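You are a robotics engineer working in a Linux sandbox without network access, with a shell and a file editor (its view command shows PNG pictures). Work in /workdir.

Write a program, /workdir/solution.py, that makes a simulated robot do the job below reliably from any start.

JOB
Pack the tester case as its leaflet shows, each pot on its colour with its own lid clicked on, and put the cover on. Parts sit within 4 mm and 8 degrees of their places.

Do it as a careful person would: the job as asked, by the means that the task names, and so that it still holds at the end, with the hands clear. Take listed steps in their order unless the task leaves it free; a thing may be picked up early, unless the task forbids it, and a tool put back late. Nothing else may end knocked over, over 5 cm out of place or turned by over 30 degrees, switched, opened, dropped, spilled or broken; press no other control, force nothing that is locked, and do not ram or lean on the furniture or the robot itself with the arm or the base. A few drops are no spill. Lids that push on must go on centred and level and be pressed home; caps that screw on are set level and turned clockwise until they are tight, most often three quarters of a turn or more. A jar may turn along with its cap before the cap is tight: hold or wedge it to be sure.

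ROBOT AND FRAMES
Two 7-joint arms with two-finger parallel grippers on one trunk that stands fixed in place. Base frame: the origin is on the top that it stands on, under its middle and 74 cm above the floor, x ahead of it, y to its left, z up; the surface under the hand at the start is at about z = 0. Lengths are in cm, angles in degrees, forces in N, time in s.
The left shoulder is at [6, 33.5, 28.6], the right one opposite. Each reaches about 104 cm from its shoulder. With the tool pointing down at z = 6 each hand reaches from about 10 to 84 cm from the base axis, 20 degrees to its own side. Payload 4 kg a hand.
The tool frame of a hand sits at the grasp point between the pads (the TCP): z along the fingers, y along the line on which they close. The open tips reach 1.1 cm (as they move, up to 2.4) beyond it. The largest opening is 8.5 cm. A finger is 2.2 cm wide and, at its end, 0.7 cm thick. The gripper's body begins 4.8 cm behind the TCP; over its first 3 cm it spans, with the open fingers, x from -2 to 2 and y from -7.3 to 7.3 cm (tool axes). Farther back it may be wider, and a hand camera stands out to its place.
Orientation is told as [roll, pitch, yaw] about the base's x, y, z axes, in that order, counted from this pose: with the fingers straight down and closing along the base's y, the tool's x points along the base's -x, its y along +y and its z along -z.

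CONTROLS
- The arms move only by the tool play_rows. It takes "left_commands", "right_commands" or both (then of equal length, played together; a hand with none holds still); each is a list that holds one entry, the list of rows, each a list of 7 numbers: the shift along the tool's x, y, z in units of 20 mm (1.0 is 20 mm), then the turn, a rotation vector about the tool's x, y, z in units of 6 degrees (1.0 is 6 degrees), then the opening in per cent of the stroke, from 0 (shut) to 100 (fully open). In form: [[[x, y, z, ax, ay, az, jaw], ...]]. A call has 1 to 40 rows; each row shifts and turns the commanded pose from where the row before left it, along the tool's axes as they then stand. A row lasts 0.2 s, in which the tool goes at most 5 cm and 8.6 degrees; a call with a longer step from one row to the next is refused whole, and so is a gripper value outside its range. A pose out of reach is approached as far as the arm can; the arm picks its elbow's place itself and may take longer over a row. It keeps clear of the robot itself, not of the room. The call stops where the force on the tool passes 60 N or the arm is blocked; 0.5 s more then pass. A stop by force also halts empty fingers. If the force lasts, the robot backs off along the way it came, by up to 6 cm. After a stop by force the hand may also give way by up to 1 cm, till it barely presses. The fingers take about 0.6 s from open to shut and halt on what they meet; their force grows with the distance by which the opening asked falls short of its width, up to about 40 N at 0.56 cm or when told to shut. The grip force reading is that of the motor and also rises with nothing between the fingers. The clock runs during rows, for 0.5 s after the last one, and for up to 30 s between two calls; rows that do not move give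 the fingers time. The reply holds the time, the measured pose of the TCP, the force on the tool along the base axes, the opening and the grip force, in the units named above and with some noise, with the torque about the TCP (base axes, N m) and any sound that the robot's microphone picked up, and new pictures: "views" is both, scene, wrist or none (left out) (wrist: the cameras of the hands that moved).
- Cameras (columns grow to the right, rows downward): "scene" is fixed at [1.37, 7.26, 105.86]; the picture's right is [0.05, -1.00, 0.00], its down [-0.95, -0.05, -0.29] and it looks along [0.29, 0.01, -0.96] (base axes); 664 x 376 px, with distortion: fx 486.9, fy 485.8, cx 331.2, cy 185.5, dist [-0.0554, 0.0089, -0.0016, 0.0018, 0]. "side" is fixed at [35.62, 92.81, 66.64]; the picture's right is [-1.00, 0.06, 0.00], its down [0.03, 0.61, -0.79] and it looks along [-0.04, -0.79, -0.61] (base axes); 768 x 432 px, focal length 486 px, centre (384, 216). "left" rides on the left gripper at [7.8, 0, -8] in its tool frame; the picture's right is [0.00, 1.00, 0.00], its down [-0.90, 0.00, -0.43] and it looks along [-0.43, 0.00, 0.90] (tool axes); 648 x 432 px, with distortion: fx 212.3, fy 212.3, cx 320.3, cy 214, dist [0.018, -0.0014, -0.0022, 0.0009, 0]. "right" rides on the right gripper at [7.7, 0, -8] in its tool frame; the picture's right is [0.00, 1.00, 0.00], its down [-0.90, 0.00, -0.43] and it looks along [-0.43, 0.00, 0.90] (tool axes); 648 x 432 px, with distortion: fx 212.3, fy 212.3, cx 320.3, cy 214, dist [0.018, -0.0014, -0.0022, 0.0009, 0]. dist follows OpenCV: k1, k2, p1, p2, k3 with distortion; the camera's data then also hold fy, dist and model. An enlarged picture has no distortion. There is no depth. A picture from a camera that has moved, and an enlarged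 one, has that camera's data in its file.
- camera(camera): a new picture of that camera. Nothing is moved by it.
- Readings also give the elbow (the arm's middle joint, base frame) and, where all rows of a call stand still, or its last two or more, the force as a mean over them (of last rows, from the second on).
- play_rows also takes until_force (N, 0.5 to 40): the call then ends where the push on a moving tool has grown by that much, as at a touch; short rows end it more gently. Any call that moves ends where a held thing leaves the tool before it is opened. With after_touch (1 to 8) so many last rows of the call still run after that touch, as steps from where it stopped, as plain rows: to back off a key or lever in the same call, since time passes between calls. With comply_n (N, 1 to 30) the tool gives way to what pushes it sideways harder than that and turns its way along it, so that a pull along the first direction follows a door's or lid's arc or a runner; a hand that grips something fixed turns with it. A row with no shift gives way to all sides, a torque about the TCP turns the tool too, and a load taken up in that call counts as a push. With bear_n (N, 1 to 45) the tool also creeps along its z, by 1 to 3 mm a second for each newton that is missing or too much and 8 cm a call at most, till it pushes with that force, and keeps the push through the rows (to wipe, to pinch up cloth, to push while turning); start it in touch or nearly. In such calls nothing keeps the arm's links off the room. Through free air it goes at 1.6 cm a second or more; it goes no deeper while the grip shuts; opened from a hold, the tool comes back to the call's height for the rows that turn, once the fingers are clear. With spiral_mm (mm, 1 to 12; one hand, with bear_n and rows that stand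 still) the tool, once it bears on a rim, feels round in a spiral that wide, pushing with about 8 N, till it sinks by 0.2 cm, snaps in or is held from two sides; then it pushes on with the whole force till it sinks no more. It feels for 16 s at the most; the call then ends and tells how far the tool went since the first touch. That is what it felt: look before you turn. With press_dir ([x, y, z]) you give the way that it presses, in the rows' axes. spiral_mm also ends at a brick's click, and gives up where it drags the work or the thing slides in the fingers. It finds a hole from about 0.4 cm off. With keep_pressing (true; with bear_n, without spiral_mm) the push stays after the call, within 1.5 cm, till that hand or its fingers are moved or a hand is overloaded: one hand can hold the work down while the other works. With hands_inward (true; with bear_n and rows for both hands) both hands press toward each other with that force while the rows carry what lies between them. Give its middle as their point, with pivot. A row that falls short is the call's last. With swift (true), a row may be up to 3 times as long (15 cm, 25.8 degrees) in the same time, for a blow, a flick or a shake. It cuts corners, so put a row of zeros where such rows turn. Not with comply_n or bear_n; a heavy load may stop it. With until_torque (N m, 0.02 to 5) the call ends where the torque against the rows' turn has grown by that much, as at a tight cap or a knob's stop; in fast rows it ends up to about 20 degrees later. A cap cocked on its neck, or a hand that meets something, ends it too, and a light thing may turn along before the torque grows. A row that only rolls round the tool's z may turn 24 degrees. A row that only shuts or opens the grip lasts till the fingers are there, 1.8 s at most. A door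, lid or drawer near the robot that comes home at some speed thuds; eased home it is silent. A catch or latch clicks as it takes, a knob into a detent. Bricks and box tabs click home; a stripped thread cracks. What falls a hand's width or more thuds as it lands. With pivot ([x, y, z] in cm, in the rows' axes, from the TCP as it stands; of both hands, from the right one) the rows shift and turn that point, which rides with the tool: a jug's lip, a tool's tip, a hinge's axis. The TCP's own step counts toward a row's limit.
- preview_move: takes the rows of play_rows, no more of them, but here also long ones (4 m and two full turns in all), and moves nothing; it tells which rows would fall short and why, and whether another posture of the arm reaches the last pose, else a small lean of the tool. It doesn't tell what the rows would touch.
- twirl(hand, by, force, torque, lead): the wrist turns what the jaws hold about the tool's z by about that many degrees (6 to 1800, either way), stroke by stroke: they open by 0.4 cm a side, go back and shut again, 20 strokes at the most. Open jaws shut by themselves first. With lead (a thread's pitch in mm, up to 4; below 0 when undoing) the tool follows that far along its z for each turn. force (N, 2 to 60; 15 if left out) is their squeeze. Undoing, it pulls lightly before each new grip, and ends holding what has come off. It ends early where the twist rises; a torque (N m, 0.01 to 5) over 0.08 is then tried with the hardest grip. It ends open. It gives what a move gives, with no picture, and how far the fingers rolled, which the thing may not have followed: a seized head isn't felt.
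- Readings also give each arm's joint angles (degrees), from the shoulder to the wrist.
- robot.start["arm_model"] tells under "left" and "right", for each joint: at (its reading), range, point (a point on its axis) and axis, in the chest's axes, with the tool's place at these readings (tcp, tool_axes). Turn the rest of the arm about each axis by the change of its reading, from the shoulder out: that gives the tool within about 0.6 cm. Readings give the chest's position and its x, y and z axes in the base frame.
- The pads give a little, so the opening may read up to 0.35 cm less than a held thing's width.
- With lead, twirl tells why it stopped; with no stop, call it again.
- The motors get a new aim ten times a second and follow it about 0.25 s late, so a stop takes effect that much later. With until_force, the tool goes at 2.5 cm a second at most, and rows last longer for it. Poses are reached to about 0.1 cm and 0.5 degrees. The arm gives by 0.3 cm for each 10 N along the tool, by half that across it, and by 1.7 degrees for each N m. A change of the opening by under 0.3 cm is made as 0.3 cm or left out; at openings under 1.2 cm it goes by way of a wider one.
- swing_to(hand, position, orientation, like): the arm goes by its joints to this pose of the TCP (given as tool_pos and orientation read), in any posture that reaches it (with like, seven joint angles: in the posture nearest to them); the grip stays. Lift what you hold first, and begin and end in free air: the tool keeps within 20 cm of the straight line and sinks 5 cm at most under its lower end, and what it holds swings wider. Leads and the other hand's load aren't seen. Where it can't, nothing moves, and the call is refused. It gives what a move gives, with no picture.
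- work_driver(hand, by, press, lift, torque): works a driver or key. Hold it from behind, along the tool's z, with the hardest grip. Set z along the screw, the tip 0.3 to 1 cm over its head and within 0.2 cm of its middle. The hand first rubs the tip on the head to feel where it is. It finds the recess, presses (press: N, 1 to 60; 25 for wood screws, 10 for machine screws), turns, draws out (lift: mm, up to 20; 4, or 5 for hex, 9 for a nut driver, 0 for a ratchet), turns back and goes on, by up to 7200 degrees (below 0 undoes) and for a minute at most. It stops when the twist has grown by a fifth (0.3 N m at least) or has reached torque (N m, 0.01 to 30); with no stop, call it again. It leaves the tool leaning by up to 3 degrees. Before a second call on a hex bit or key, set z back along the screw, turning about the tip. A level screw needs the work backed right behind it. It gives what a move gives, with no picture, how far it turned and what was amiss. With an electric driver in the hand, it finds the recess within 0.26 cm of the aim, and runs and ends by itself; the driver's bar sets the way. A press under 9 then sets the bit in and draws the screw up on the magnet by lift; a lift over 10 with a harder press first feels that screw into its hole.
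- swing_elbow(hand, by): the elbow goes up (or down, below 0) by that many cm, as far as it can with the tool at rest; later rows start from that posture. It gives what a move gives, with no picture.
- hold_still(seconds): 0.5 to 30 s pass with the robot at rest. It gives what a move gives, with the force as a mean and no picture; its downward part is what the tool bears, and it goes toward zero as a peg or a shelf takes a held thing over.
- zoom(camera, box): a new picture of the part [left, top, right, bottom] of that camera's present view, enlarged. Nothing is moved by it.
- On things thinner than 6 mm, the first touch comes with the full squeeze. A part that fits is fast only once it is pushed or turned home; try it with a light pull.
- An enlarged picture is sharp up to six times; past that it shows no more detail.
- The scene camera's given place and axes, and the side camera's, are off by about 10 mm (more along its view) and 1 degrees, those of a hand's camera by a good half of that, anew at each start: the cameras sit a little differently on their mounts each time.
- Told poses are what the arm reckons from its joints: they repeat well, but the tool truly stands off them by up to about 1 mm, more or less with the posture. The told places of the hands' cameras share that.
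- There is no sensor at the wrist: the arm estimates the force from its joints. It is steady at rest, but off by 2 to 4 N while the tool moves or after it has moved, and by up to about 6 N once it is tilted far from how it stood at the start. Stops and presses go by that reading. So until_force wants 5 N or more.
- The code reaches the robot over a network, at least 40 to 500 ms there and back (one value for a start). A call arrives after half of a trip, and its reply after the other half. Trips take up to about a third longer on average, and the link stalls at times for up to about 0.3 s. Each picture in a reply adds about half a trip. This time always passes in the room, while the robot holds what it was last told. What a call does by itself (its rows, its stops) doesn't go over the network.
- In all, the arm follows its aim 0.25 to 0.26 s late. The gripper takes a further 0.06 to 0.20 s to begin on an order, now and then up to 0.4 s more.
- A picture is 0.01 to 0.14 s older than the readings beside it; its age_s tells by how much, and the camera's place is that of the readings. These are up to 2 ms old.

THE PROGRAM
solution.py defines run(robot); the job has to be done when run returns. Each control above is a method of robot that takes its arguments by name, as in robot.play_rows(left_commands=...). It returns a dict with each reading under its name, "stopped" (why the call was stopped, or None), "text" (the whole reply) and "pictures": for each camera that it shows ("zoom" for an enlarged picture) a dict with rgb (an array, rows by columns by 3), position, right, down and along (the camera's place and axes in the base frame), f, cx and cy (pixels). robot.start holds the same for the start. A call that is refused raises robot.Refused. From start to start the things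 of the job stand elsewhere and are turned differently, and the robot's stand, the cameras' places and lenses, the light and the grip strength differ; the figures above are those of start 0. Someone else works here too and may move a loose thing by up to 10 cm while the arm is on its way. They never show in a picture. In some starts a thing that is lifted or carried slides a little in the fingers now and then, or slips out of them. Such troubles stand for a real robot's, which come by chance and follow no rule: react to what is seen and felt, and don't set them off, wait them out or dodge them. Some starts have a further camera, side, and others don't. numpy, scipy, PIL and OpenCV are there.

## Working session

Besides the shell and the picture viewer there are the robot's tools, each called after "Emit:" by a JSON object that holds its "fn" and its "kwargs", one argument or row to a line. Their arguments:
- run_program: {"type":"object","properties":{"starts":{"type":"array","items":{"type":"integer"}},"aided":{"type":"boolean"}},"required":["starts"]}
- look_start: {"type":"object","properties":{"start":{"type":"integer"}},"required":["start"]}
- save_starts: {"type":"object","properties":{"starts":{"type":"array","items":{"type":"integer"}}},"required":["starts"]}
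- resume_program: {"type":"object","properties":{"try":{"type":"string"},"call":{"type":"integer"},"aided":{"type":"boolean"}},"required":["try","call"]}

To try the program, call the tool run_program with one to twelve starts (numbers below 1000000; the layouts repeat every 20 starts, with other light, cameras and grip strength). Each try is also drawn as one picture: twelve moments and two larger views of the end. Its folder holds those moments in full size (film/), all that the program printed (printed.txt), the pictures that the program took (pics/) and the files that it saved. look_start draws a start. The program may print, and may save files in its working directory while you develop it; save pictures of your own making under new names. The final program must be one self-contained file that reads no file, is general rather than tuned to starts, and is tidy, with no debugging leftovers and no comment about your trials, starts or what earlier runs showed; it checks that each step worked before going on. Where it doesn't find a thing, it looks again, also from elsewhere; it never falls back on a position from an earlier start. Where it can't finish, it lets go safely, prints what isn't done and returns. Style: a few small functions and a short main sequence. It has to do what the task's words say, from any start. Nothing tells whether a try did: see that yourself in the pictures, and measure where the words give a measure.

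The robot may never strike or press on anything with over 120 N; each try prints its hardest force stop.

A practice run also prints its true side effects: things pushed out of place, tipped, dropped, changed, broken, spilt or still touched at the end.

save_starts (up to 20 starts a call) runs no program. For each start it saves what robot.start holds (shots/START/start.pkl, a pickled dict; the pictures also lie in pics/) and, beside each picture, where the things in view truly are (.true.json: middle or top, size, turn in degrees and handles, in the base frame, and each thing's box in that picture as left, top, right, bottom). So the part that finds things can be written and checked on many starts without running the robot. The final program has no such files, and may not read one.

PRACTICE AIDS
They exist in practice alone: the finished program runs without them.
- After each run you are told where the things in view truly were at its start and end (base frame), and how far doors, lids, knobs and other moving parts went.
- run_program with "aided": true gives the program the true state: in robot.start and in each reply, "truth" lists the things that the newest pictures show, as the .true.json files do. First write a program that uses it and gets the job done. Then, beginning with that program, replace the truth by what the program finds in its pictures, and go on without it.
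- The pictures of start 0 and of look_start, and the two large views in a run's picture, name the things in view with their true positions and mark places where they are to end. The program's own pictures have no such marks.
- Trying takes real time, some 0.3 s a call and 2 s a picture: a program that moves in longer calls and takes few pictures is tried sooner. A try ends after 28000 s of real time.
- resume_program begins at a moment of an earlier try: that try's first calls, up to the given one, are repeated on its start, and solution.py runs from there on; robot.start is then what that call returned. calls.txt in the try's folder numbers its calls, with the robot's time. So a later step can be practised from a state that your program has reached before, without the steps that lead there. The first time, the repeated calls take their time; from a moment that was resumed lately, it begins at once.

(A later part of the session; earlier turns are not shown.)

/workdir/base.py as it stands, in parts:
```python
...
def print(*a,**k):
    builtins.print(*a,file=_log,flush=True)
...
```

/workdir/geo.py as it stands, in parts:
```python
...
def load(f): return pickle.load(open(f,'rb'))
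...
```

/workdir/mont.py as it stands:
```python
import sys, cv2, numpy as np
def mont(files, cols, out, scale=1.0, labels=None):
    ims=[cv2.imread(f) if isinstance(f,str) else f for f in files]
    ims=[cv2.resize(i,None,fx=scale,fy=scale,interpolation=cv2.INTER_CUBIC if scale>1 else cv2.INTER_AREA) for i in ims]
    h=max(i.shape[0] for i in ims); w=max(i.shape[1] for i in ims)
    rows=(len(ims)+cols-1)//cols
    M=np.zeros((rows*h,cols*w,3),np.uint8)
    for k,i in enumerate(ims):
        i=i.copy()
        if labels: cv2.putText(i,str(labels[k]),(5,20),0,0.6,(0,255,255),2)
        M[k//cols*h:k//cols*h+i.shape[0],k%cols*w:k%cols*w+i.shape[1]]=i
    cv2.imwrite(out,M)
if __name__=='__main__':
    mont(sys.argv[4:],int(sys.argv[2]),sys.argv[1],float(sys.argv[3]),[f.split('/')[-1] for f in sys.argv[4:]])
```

View /workdir/tmp/m.png

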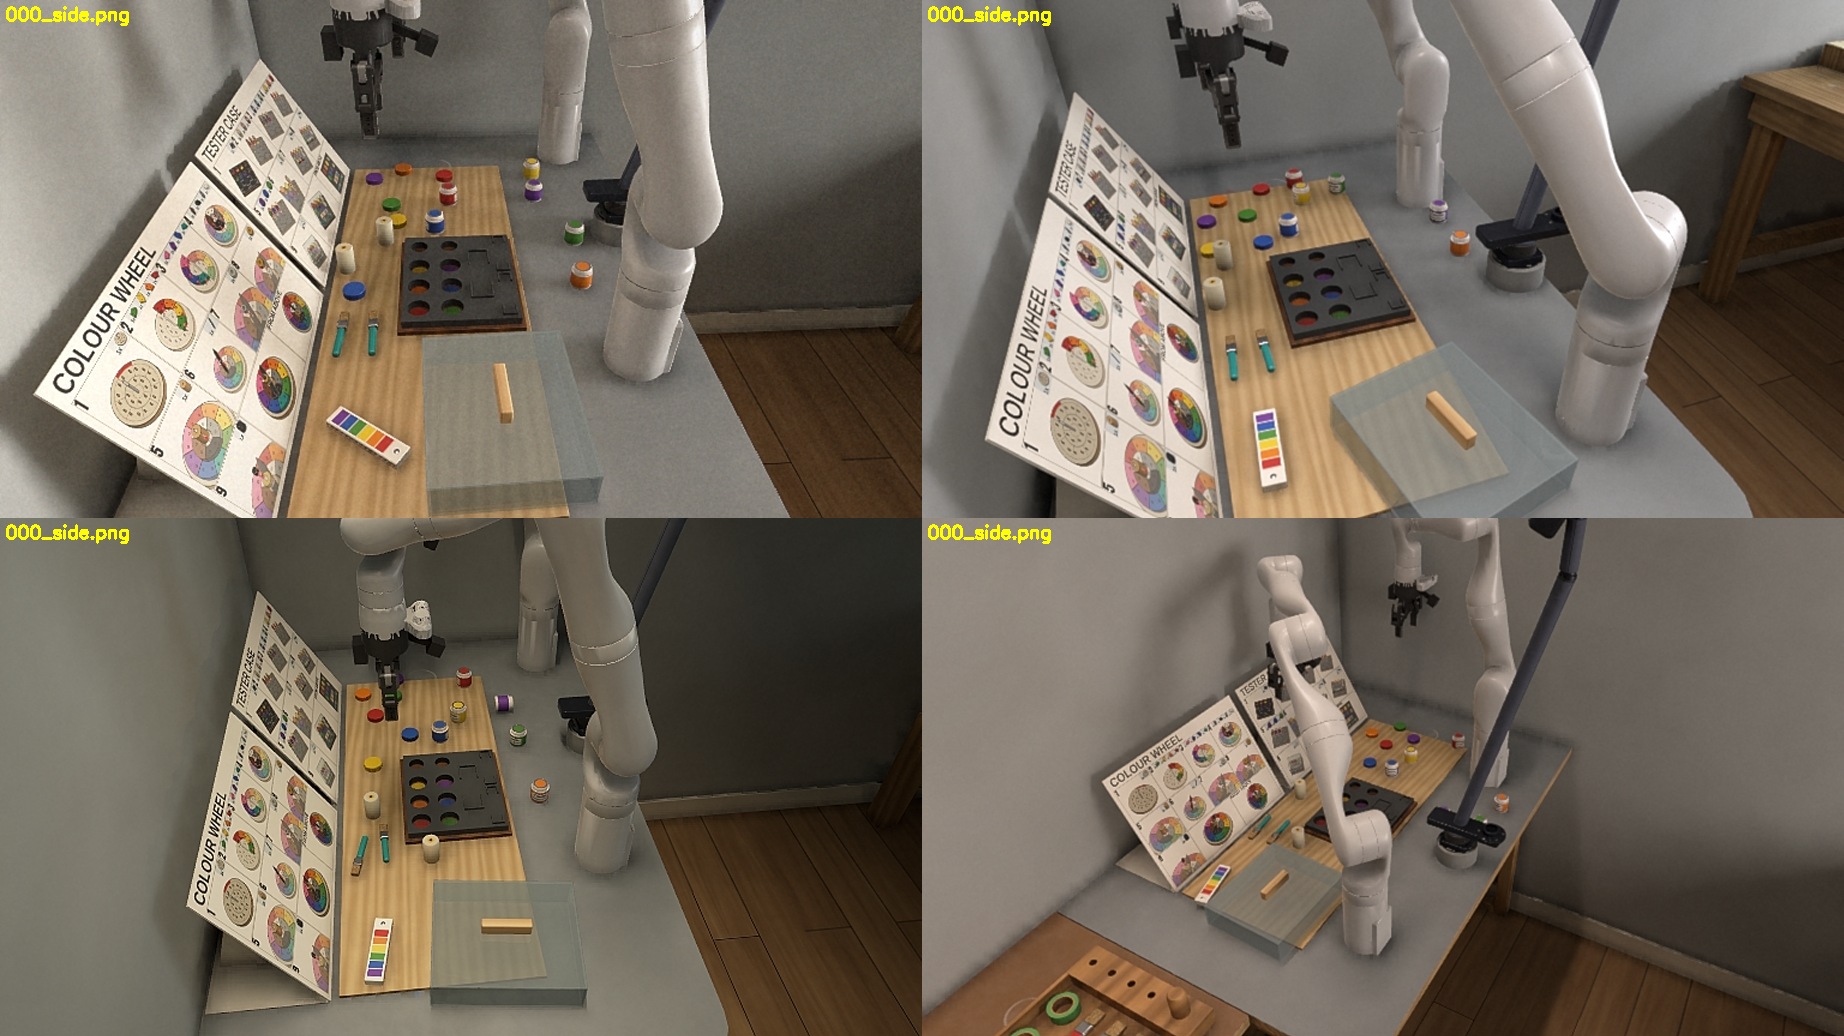

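View /workdir/tmp/m2.png

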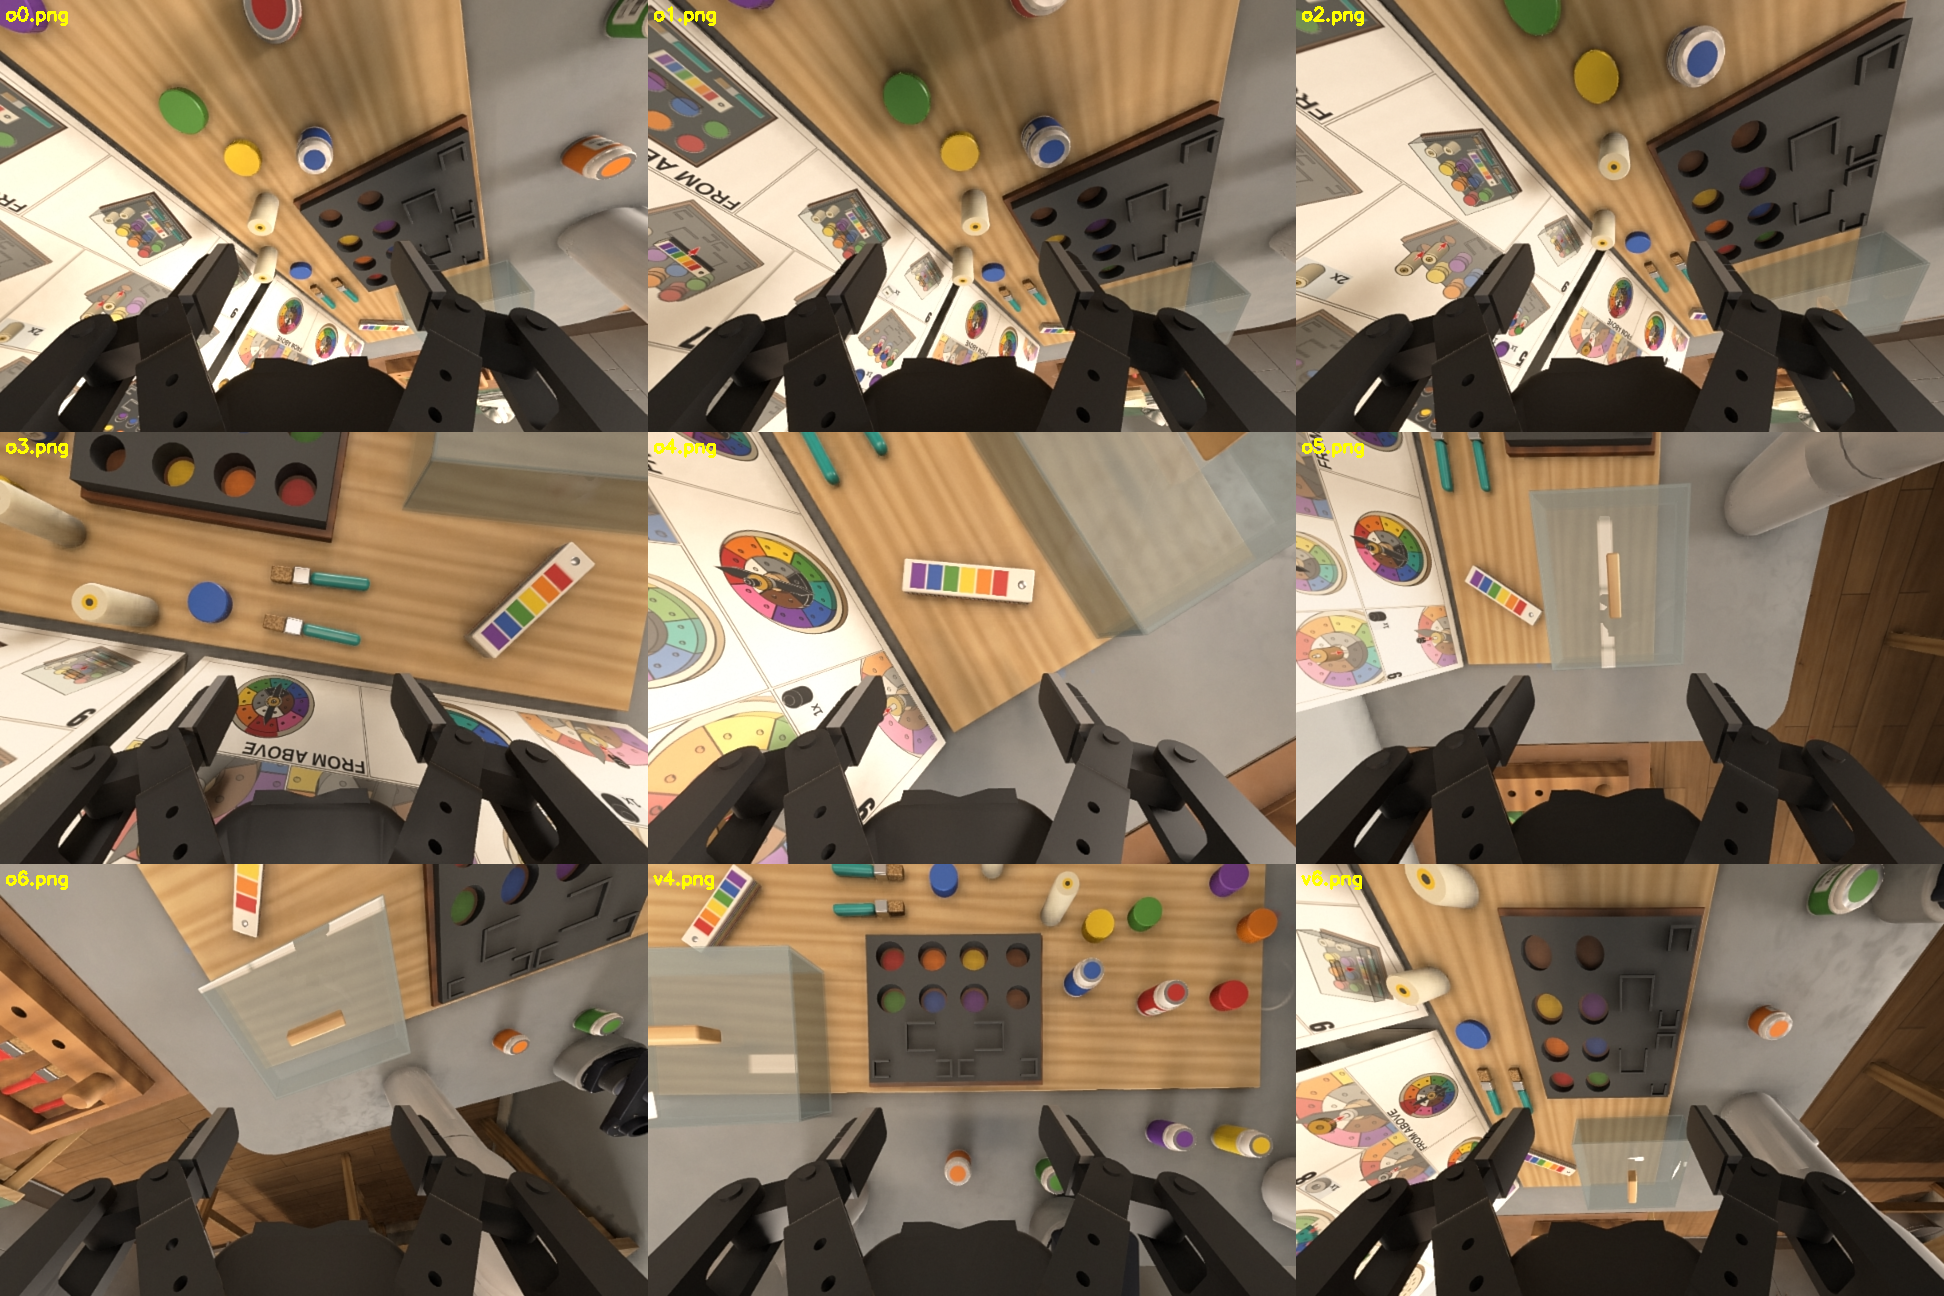

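```bash
cd /workdir; python - <<'E'
import numpy as np, pickle
np.set_printoptions(precision=1,suppress=True,linewidth=200)
def cam(i,n='side'): return pickle.load(open(f'shots/{i}/start.pkl','rb'))['pictures'][n]
def ray(p,u,v): return p['position'],p['along']+p['right']*(u-p['cx'])/p['f']+p['down']*(v-p['cy'])/p['f']
def hit(p,u,v,ax,val):
    o,d=ray(p,u,v); return o+d*(val-o[ax])/d[ax]
def m(x,y,c,r): return (x-922*c)/1.2,(y-518*r)/1.2
p=cam(18); print(p['position'])
for n,xy in dict(flange=(1457,852),pole=(1468,820),joint=(1568,577),top=(1572,520),front=(1430,818),back=(1503,835)).items(): print(n,hit(p,*m(*xy,1,1),1,0))
p=cam(15); print(p['position'])
for n,xy in dict(flange=(1515,272),pole=(1527,225),top=(1600,0),front=(1478,237)).items(): print(n,hit(p,*m(*xy,1,0),1,0))
p=cam(0)
b=hit(p,*m(318,352,0,0),2,0); print('foot',b, hit(p,*m(349,172,0,0),2,0),hit(p,*m(280,505,0,0),2,0))
for xy,y in (((35,395),57),((193,163),15.3),((261,60),-28)): print(hit(p,*m(*xy,0,0),1,y))
E
for i in 0 1 2 3 4 5 6 7 8 9 10 11 12 13 14 15 16 17 18 19; do python -c "
import json;print($i,json.load(open('shots/$i/pics/000_scene.json'))['position'])"; done | paste - - - -
```

```text
[-46.6 119.9 118.8]
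flange [-0.3  0.  -0.7]
pole [-2.4  0.  10.4]
joint [-16.4   0.   71.7]
top [-15.5   0.   81.4]
front [7.3 0.  6.9]
back [-11.2   0.    9.5]
[50.  79.3 65.9]
flange [-1.5  0.  -0.9]
pole [-2.4  0.   9. ]
top [-8.7  0.  45.4]
front [6.8 0.  8.4]
foot [54.2 28.5  0. ] [ 54.9 -28.7   0. ] [55.4 53.7  0. ]
[71.4 57.  25.6]
[70.1 15.3 26.3]
[ 69.5 -28.   26.6]
0 [1.37, 7.26, 105.86]	1 [-4.14, 12.33, 113.67]	2 [-6.44, -4.27, 114.46]	3 [2.97, -0.18, 113.01]
4 [6.23, -4.3, 110.08]	5 [-2.11, 26.93, 106.87]	6 [7.44, -5.62, 113.26]	7 [-5.12, 9.51, 109.52]
8 [-3.13, 53.5, 91.53]	9 [-1.34, -1.44, 108.46]	10 [47.49, -1.21, 145.52]	11 [-11.42, 28.79, 105.57]
12 [-2.29, -4.9, 106.76]	13 [3.66, -10.75, 109.33]	14 [-8.93, -7.15, 110.86]	15 [5.45, -8.73, 112.64]
16 [-9.48, 0.69, 78.9]	17 [-3.69, -0.72, 108.42]	18 [-9.16, 17.3, 108.44]	19 [-12.96, 33.73, 113.77]
```

```bash
cd /workdir; python mont.py tmp/m.png 3 1 runs/003_start0/oz{3,4,5,6}.png runs/005_start0/{brush,swatch,cover,swatchhand,rollerhand}.png runs/004_start0/{hz0,hz1}.png runs/005_start0/hz3.png
```

```text
(no output)
```

View /workdir/tmp/m.png

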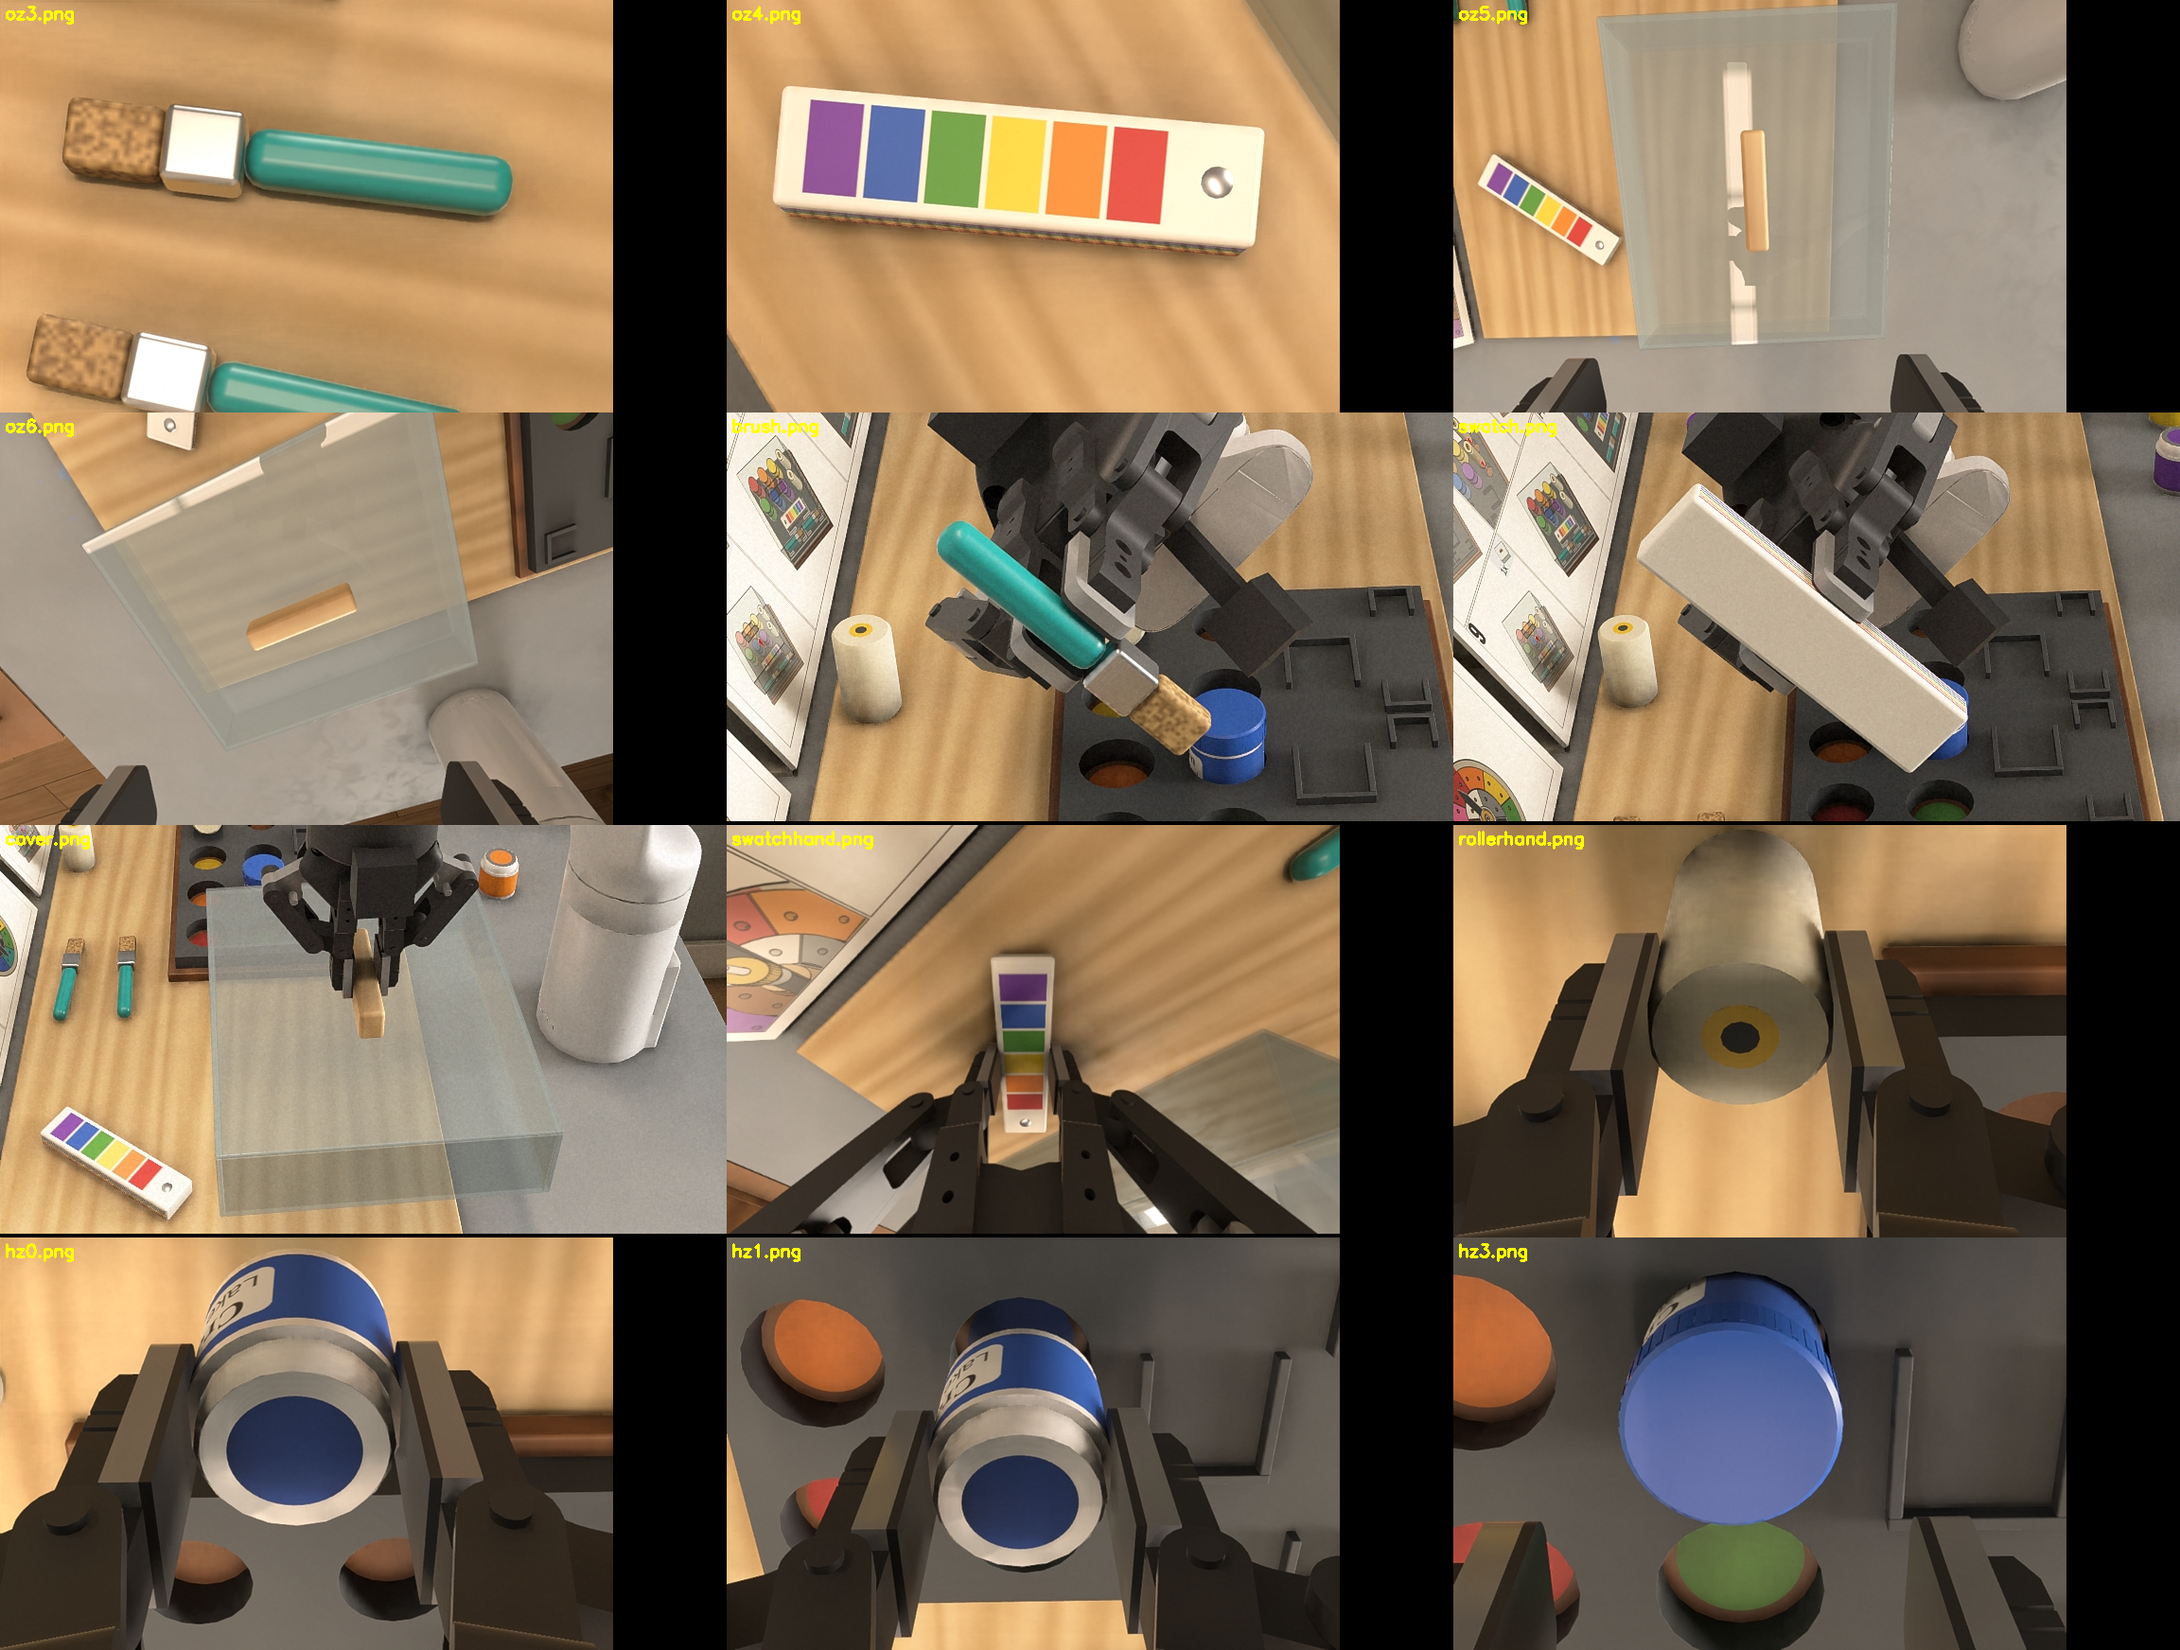

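```bash
mkdir -p /workdir/src; cd /workdir/src; cat > a_geometry.py <<'E'
"""Packs the tester case in the order of its leaflet and puts the cover on.

Every thing is a small painted 3-D model that is fitted to the pictures of the hand cameras.
Lengths are in cm and angles in degrees; poses are 4 x 4 matrices, singly or in stacks.
"""
import itertools

import cv2
import numpy as np
from numpy.linalg import inv, norm
from scipy.optimize import least_squares
from scipy.spatial import ConvexHull
from scipy.spatial.transform import Rotation

RANDOM = np.random.default_rng(0)


class Trouble(Exception):
    """A step did not work."""


# ---------------------------------------------------------------- poses

def frame(shift=(0, 0, 0), turn=(0, 0, 0)):
    """The pose with this shift and rotation vector."""
    shift, turn = np.broadcast_arrays(np.asarray(shift, float), np.radians(turn))
    pose = np.zeros(shift.shape[:-1] + (4, 4))
    pose[..., :3, :3] = Rotation.from_rotvec(turn.reshape(-1, 3)).as_matrix().reshape(turn.shape + (3,))
    pose[..., :3, 3], pose[..., 3, 3] = shift, 1
    return pose


def from_axes(axes, position):
    return np.vstack([np.column_stack([*axes, position]), [0, 0, 0, 1]])


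def turn_of(pose):
    return np.degrees(Rotation.from_matrix(pose[..., :3, :3]).as_rotvec())


def about(axis, angles):
    return frame(turn=np.multiply.outer(angles, np.eye(3)['xyz'.index(axis)]))


def products(first, second):
    """Every pose of one stack times every pose of another."""
    return (first.reshape(-1, 1, 4, 4) @ second.reshape(1, -1, 4, 4)).reshape(-1, 4, 4)


def nudge(pose, change):
    """The pose shifted, and turned on the spot, in the axes of the base."""
    moved = frame(turn=change[..., 3:]) @ pose
    moved[..., :3, 3] = pose[..., :3, 3] + change[..., :3]
    return moved


def raised(pose, height):
    return frame([0, 0, height]) @ pose


def carry(pose, points):
    return points @ pose[..., :3, :3].swapaxes(-1, -2) + pose[..., None, :3, 3]


def tilt(pose):
    return np.degrees(np.arccos(np.clip(pose[..., 2, 2], -1, 1)))


def line(start, end, step=4.5, turn=8.):
    """Poses after start that lead straight to end."""
    change = np.r_[end[:3, 3] - start[:3, 3], turn_of(end @ inv(start))]
    count = int(max(norm(change[:3]) / step, norm(change[3:]) / turn)) + 1
    return nudge(start, np.outer(np.arange(1, count + 1) / count, change))


DOWN = about('y', 180)
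E
cat > b_models.py <<'E'


# ---------------------------------------------------------------- models

COLOURS = ('red', 'orange', 'yellow', 'green', 'blue', 'purple')
PAINTS = {  # ranges of hue, saturation and brightness after white balance
    'red': ((-14, 13), (.3, 2), (.1, 2)), 'orange': ((13, 35), (.6, 2), (.2, 2)),
    'yellow': ((37, 64), (.55, 2), (.2, 2)), 'green': ((72, 145), (.2, 2), (.1, 2)),
    'teal': ((152, 198), (.3, 2), (.1, 2)), 'blue': ((203, 248), (.25, 2), (.1, 2)),
    'purple': ((252, 325), (.2, 2), (.1, 2)), 'wood': ((24, 44), (.34, .66), (.25, 2)),
    'cream': ((28, 64), (.1, .38), (.3, 2)), 'white': ((-200, 200), (-1, .3), (.35, 2)),
    'foam': ((-200, 200), (-1, .35), (-1, .45)), 'pale': ((-200, 200), (-1, .32), (-1, 2))}
WOOD_RGB = np.array([185, 148, 100])
BOARD_TOP, FLOOR, FOAM_TOP = .9, 1.9, 3.3
WELLS = [(x, y) for x in (6.8, 1.4) for y in (8.2, 2.8, -2.6)]
ROLLER_WELLS = [(6.8, -8.3), (1.4, -8.3)]
SLOTS = [(-3.8, 0, 1.65, 6.15, 2.5), (-7.8, 5.5, .95, 4.9, 2.85), (-7.8, -5.5, .95, 4.9, 2.85)]


def box(x, y, z):
    return np.array(list(itertools.product(x, y, z)), float)


def cylinder(radius, z, at=(0, 0)):
    rim = complex(*at) + radius * np.exp(2j * np.pi * np.arange(16) / 16)
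    return np.array([(p.real, p.imag, height) for p in rim for height in z])


def planes(corners):
    return np.unique(ConvexHull(corners).equations.round(4), axis=0)


def loft(profile, core=(0, 0), at=(0, 0)):
    """A skin round a core rectangle, from rows of radius, height and the paint that follows."""
    rim = np.exp(2j * np.pi * (np.arange(40) + .5) / 40)
    corner = np.sign(rim.real) * core[0] + 1j * np.sign(rim.imag) * core[1]
    rings = np.array([complex(*at) + radius * rim + corner * (radius > 0) for radius, *_ in profile])
    heights = np.array([[row[1]] * len(rim) for row in profile])
    return np.stack([rings.real, rings.imag, heights], -1), [row[2] for row in profile[:-1]]


def block(half, z, radius, top, side, at=(0, 0)):
    """The skin of a box with rounded edges."""
    bend = [(max(radius * np.sin(a), .001), radius * (1 - np.cos(a))) for a in np.radians([0, 30, 60, 90])]
    profile = [(0, z[0], side)] + [(r, z[0] + dz, side) for r, dz in bend]
    profile += [(r, z[1] - dz, top) for r, dz in bend[::-1]] + [(0, z[1])]
    return loft(profile, np.subtract(half, radius), at)


def patch(half, z, paint, at=(0, 0), inner=(0,)):
    """A flat painted rectangle, or a border round the middle."""
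    return loft([(.02, z, 'margin'), (.01, z, paint), (0, z)], half, at)


class Shape:
    """Painted faces with sample dots, the edges between the faces, and convex solids."""

    def __init__(self, skins, solids, key=None, clear=False):
        self.key, self.clear = key, clear
        self.corners, self.solids = np.vstack(solids), [planes(solid) for solid in solids]
        self.radius = norm(self.corners, axis=1).max()
        quads, paints, sides = [], [], []
        for rings, band_paints in skins:
            ahead = np.roll(rings, -1, 1)
            number = len(paints) + np.arange(rings[1:, :, 0].size).reshape(len(rings) - 1, -1)
            quads.append(np.stack([rings[:-1], ahead[:-1], ahead[1:], rings[1:]], 2).reshape(-1, 4, 3))
            paints += list(np.repeat(band_paints, rings.shape[1]))
            sides += [(face, other, 1) for face, other in zip(number[1:].flat, number[:-1].flat)]
            sides += [(face, other, 3) for face, other in zip(number.flat, np.roll(number, 1, 1).flat)]
        quads, paints = np.concatenate(quads), np.array(paints)
        normals = np.cross(quads[:, 2] - quads[:, 0], quads[:, 3] - quads[:, 1]) / 2
        areas = norm(normals, axis=1) + 1e-12
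        self.normals, self.middles = normals / areas[:, None], quads.mean(1)
        self.sample_edges(quads, paints, np.array(sides))
        self.sample_faces(quads, paints, areas)

    def sample_edges(self, quads, paints, sides):
        starts = quads[sides[:, 0], 0]
        runs = quads[sides[:, 0], sides[:, 2]] - starts
        ends = np.cumsum(norm(runs, axis=1))
        marks = np.arange(0, ends[-1], .1 + self.radius / 40)
        edge = np.searchsorted(ends, marks, 'right')
        self.tangents = runs[edge] / norm(runs[edge], axis=1)[:, None]
        self.edges = starts[edge] + runs[edge] - self.tangents * (ends[edge] - marks)[:, None]
        self.between = sides[edge, :2]
        self.border = np.not_equal(*paints[self.between].T)

    def sample_faces(self, quads, paints, areas, count=160):
        share = np.array([areas[paints == paint].sum() ** -.5 * (paint in PAINTS) for paint in paints]) * areas
        ends = np.cumsum(share + 1e-12)
        face = np.searchsorted(ends, (np.arange(count) + .5) / count * ends[-1])
        u, v = RANDOM.random((2, count, 1))
        a, b, c, d = quads[face].swapaxes(0, 1)
        self.dots = (1 - v) * (a + u * (b - a)) + v * (d + u * (c - d))
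        self.dot_normals, self.dot_paints = self.normals[face], paints[face]
        self.dot_ranges = np.array([PAINTS[paint] for paint in paints[face]]) if share.any() else None

    def outline(self, eye):
        """Which edge samples show as a contour or a change of paint from this place."""
        facing = (((eye - self.middles) * self.normals).sum(1) > 0)[self.between]
        return (facing.sum(1) == 1) | (facing.all(1) & self.border)
E
```

```text
(no output)
```

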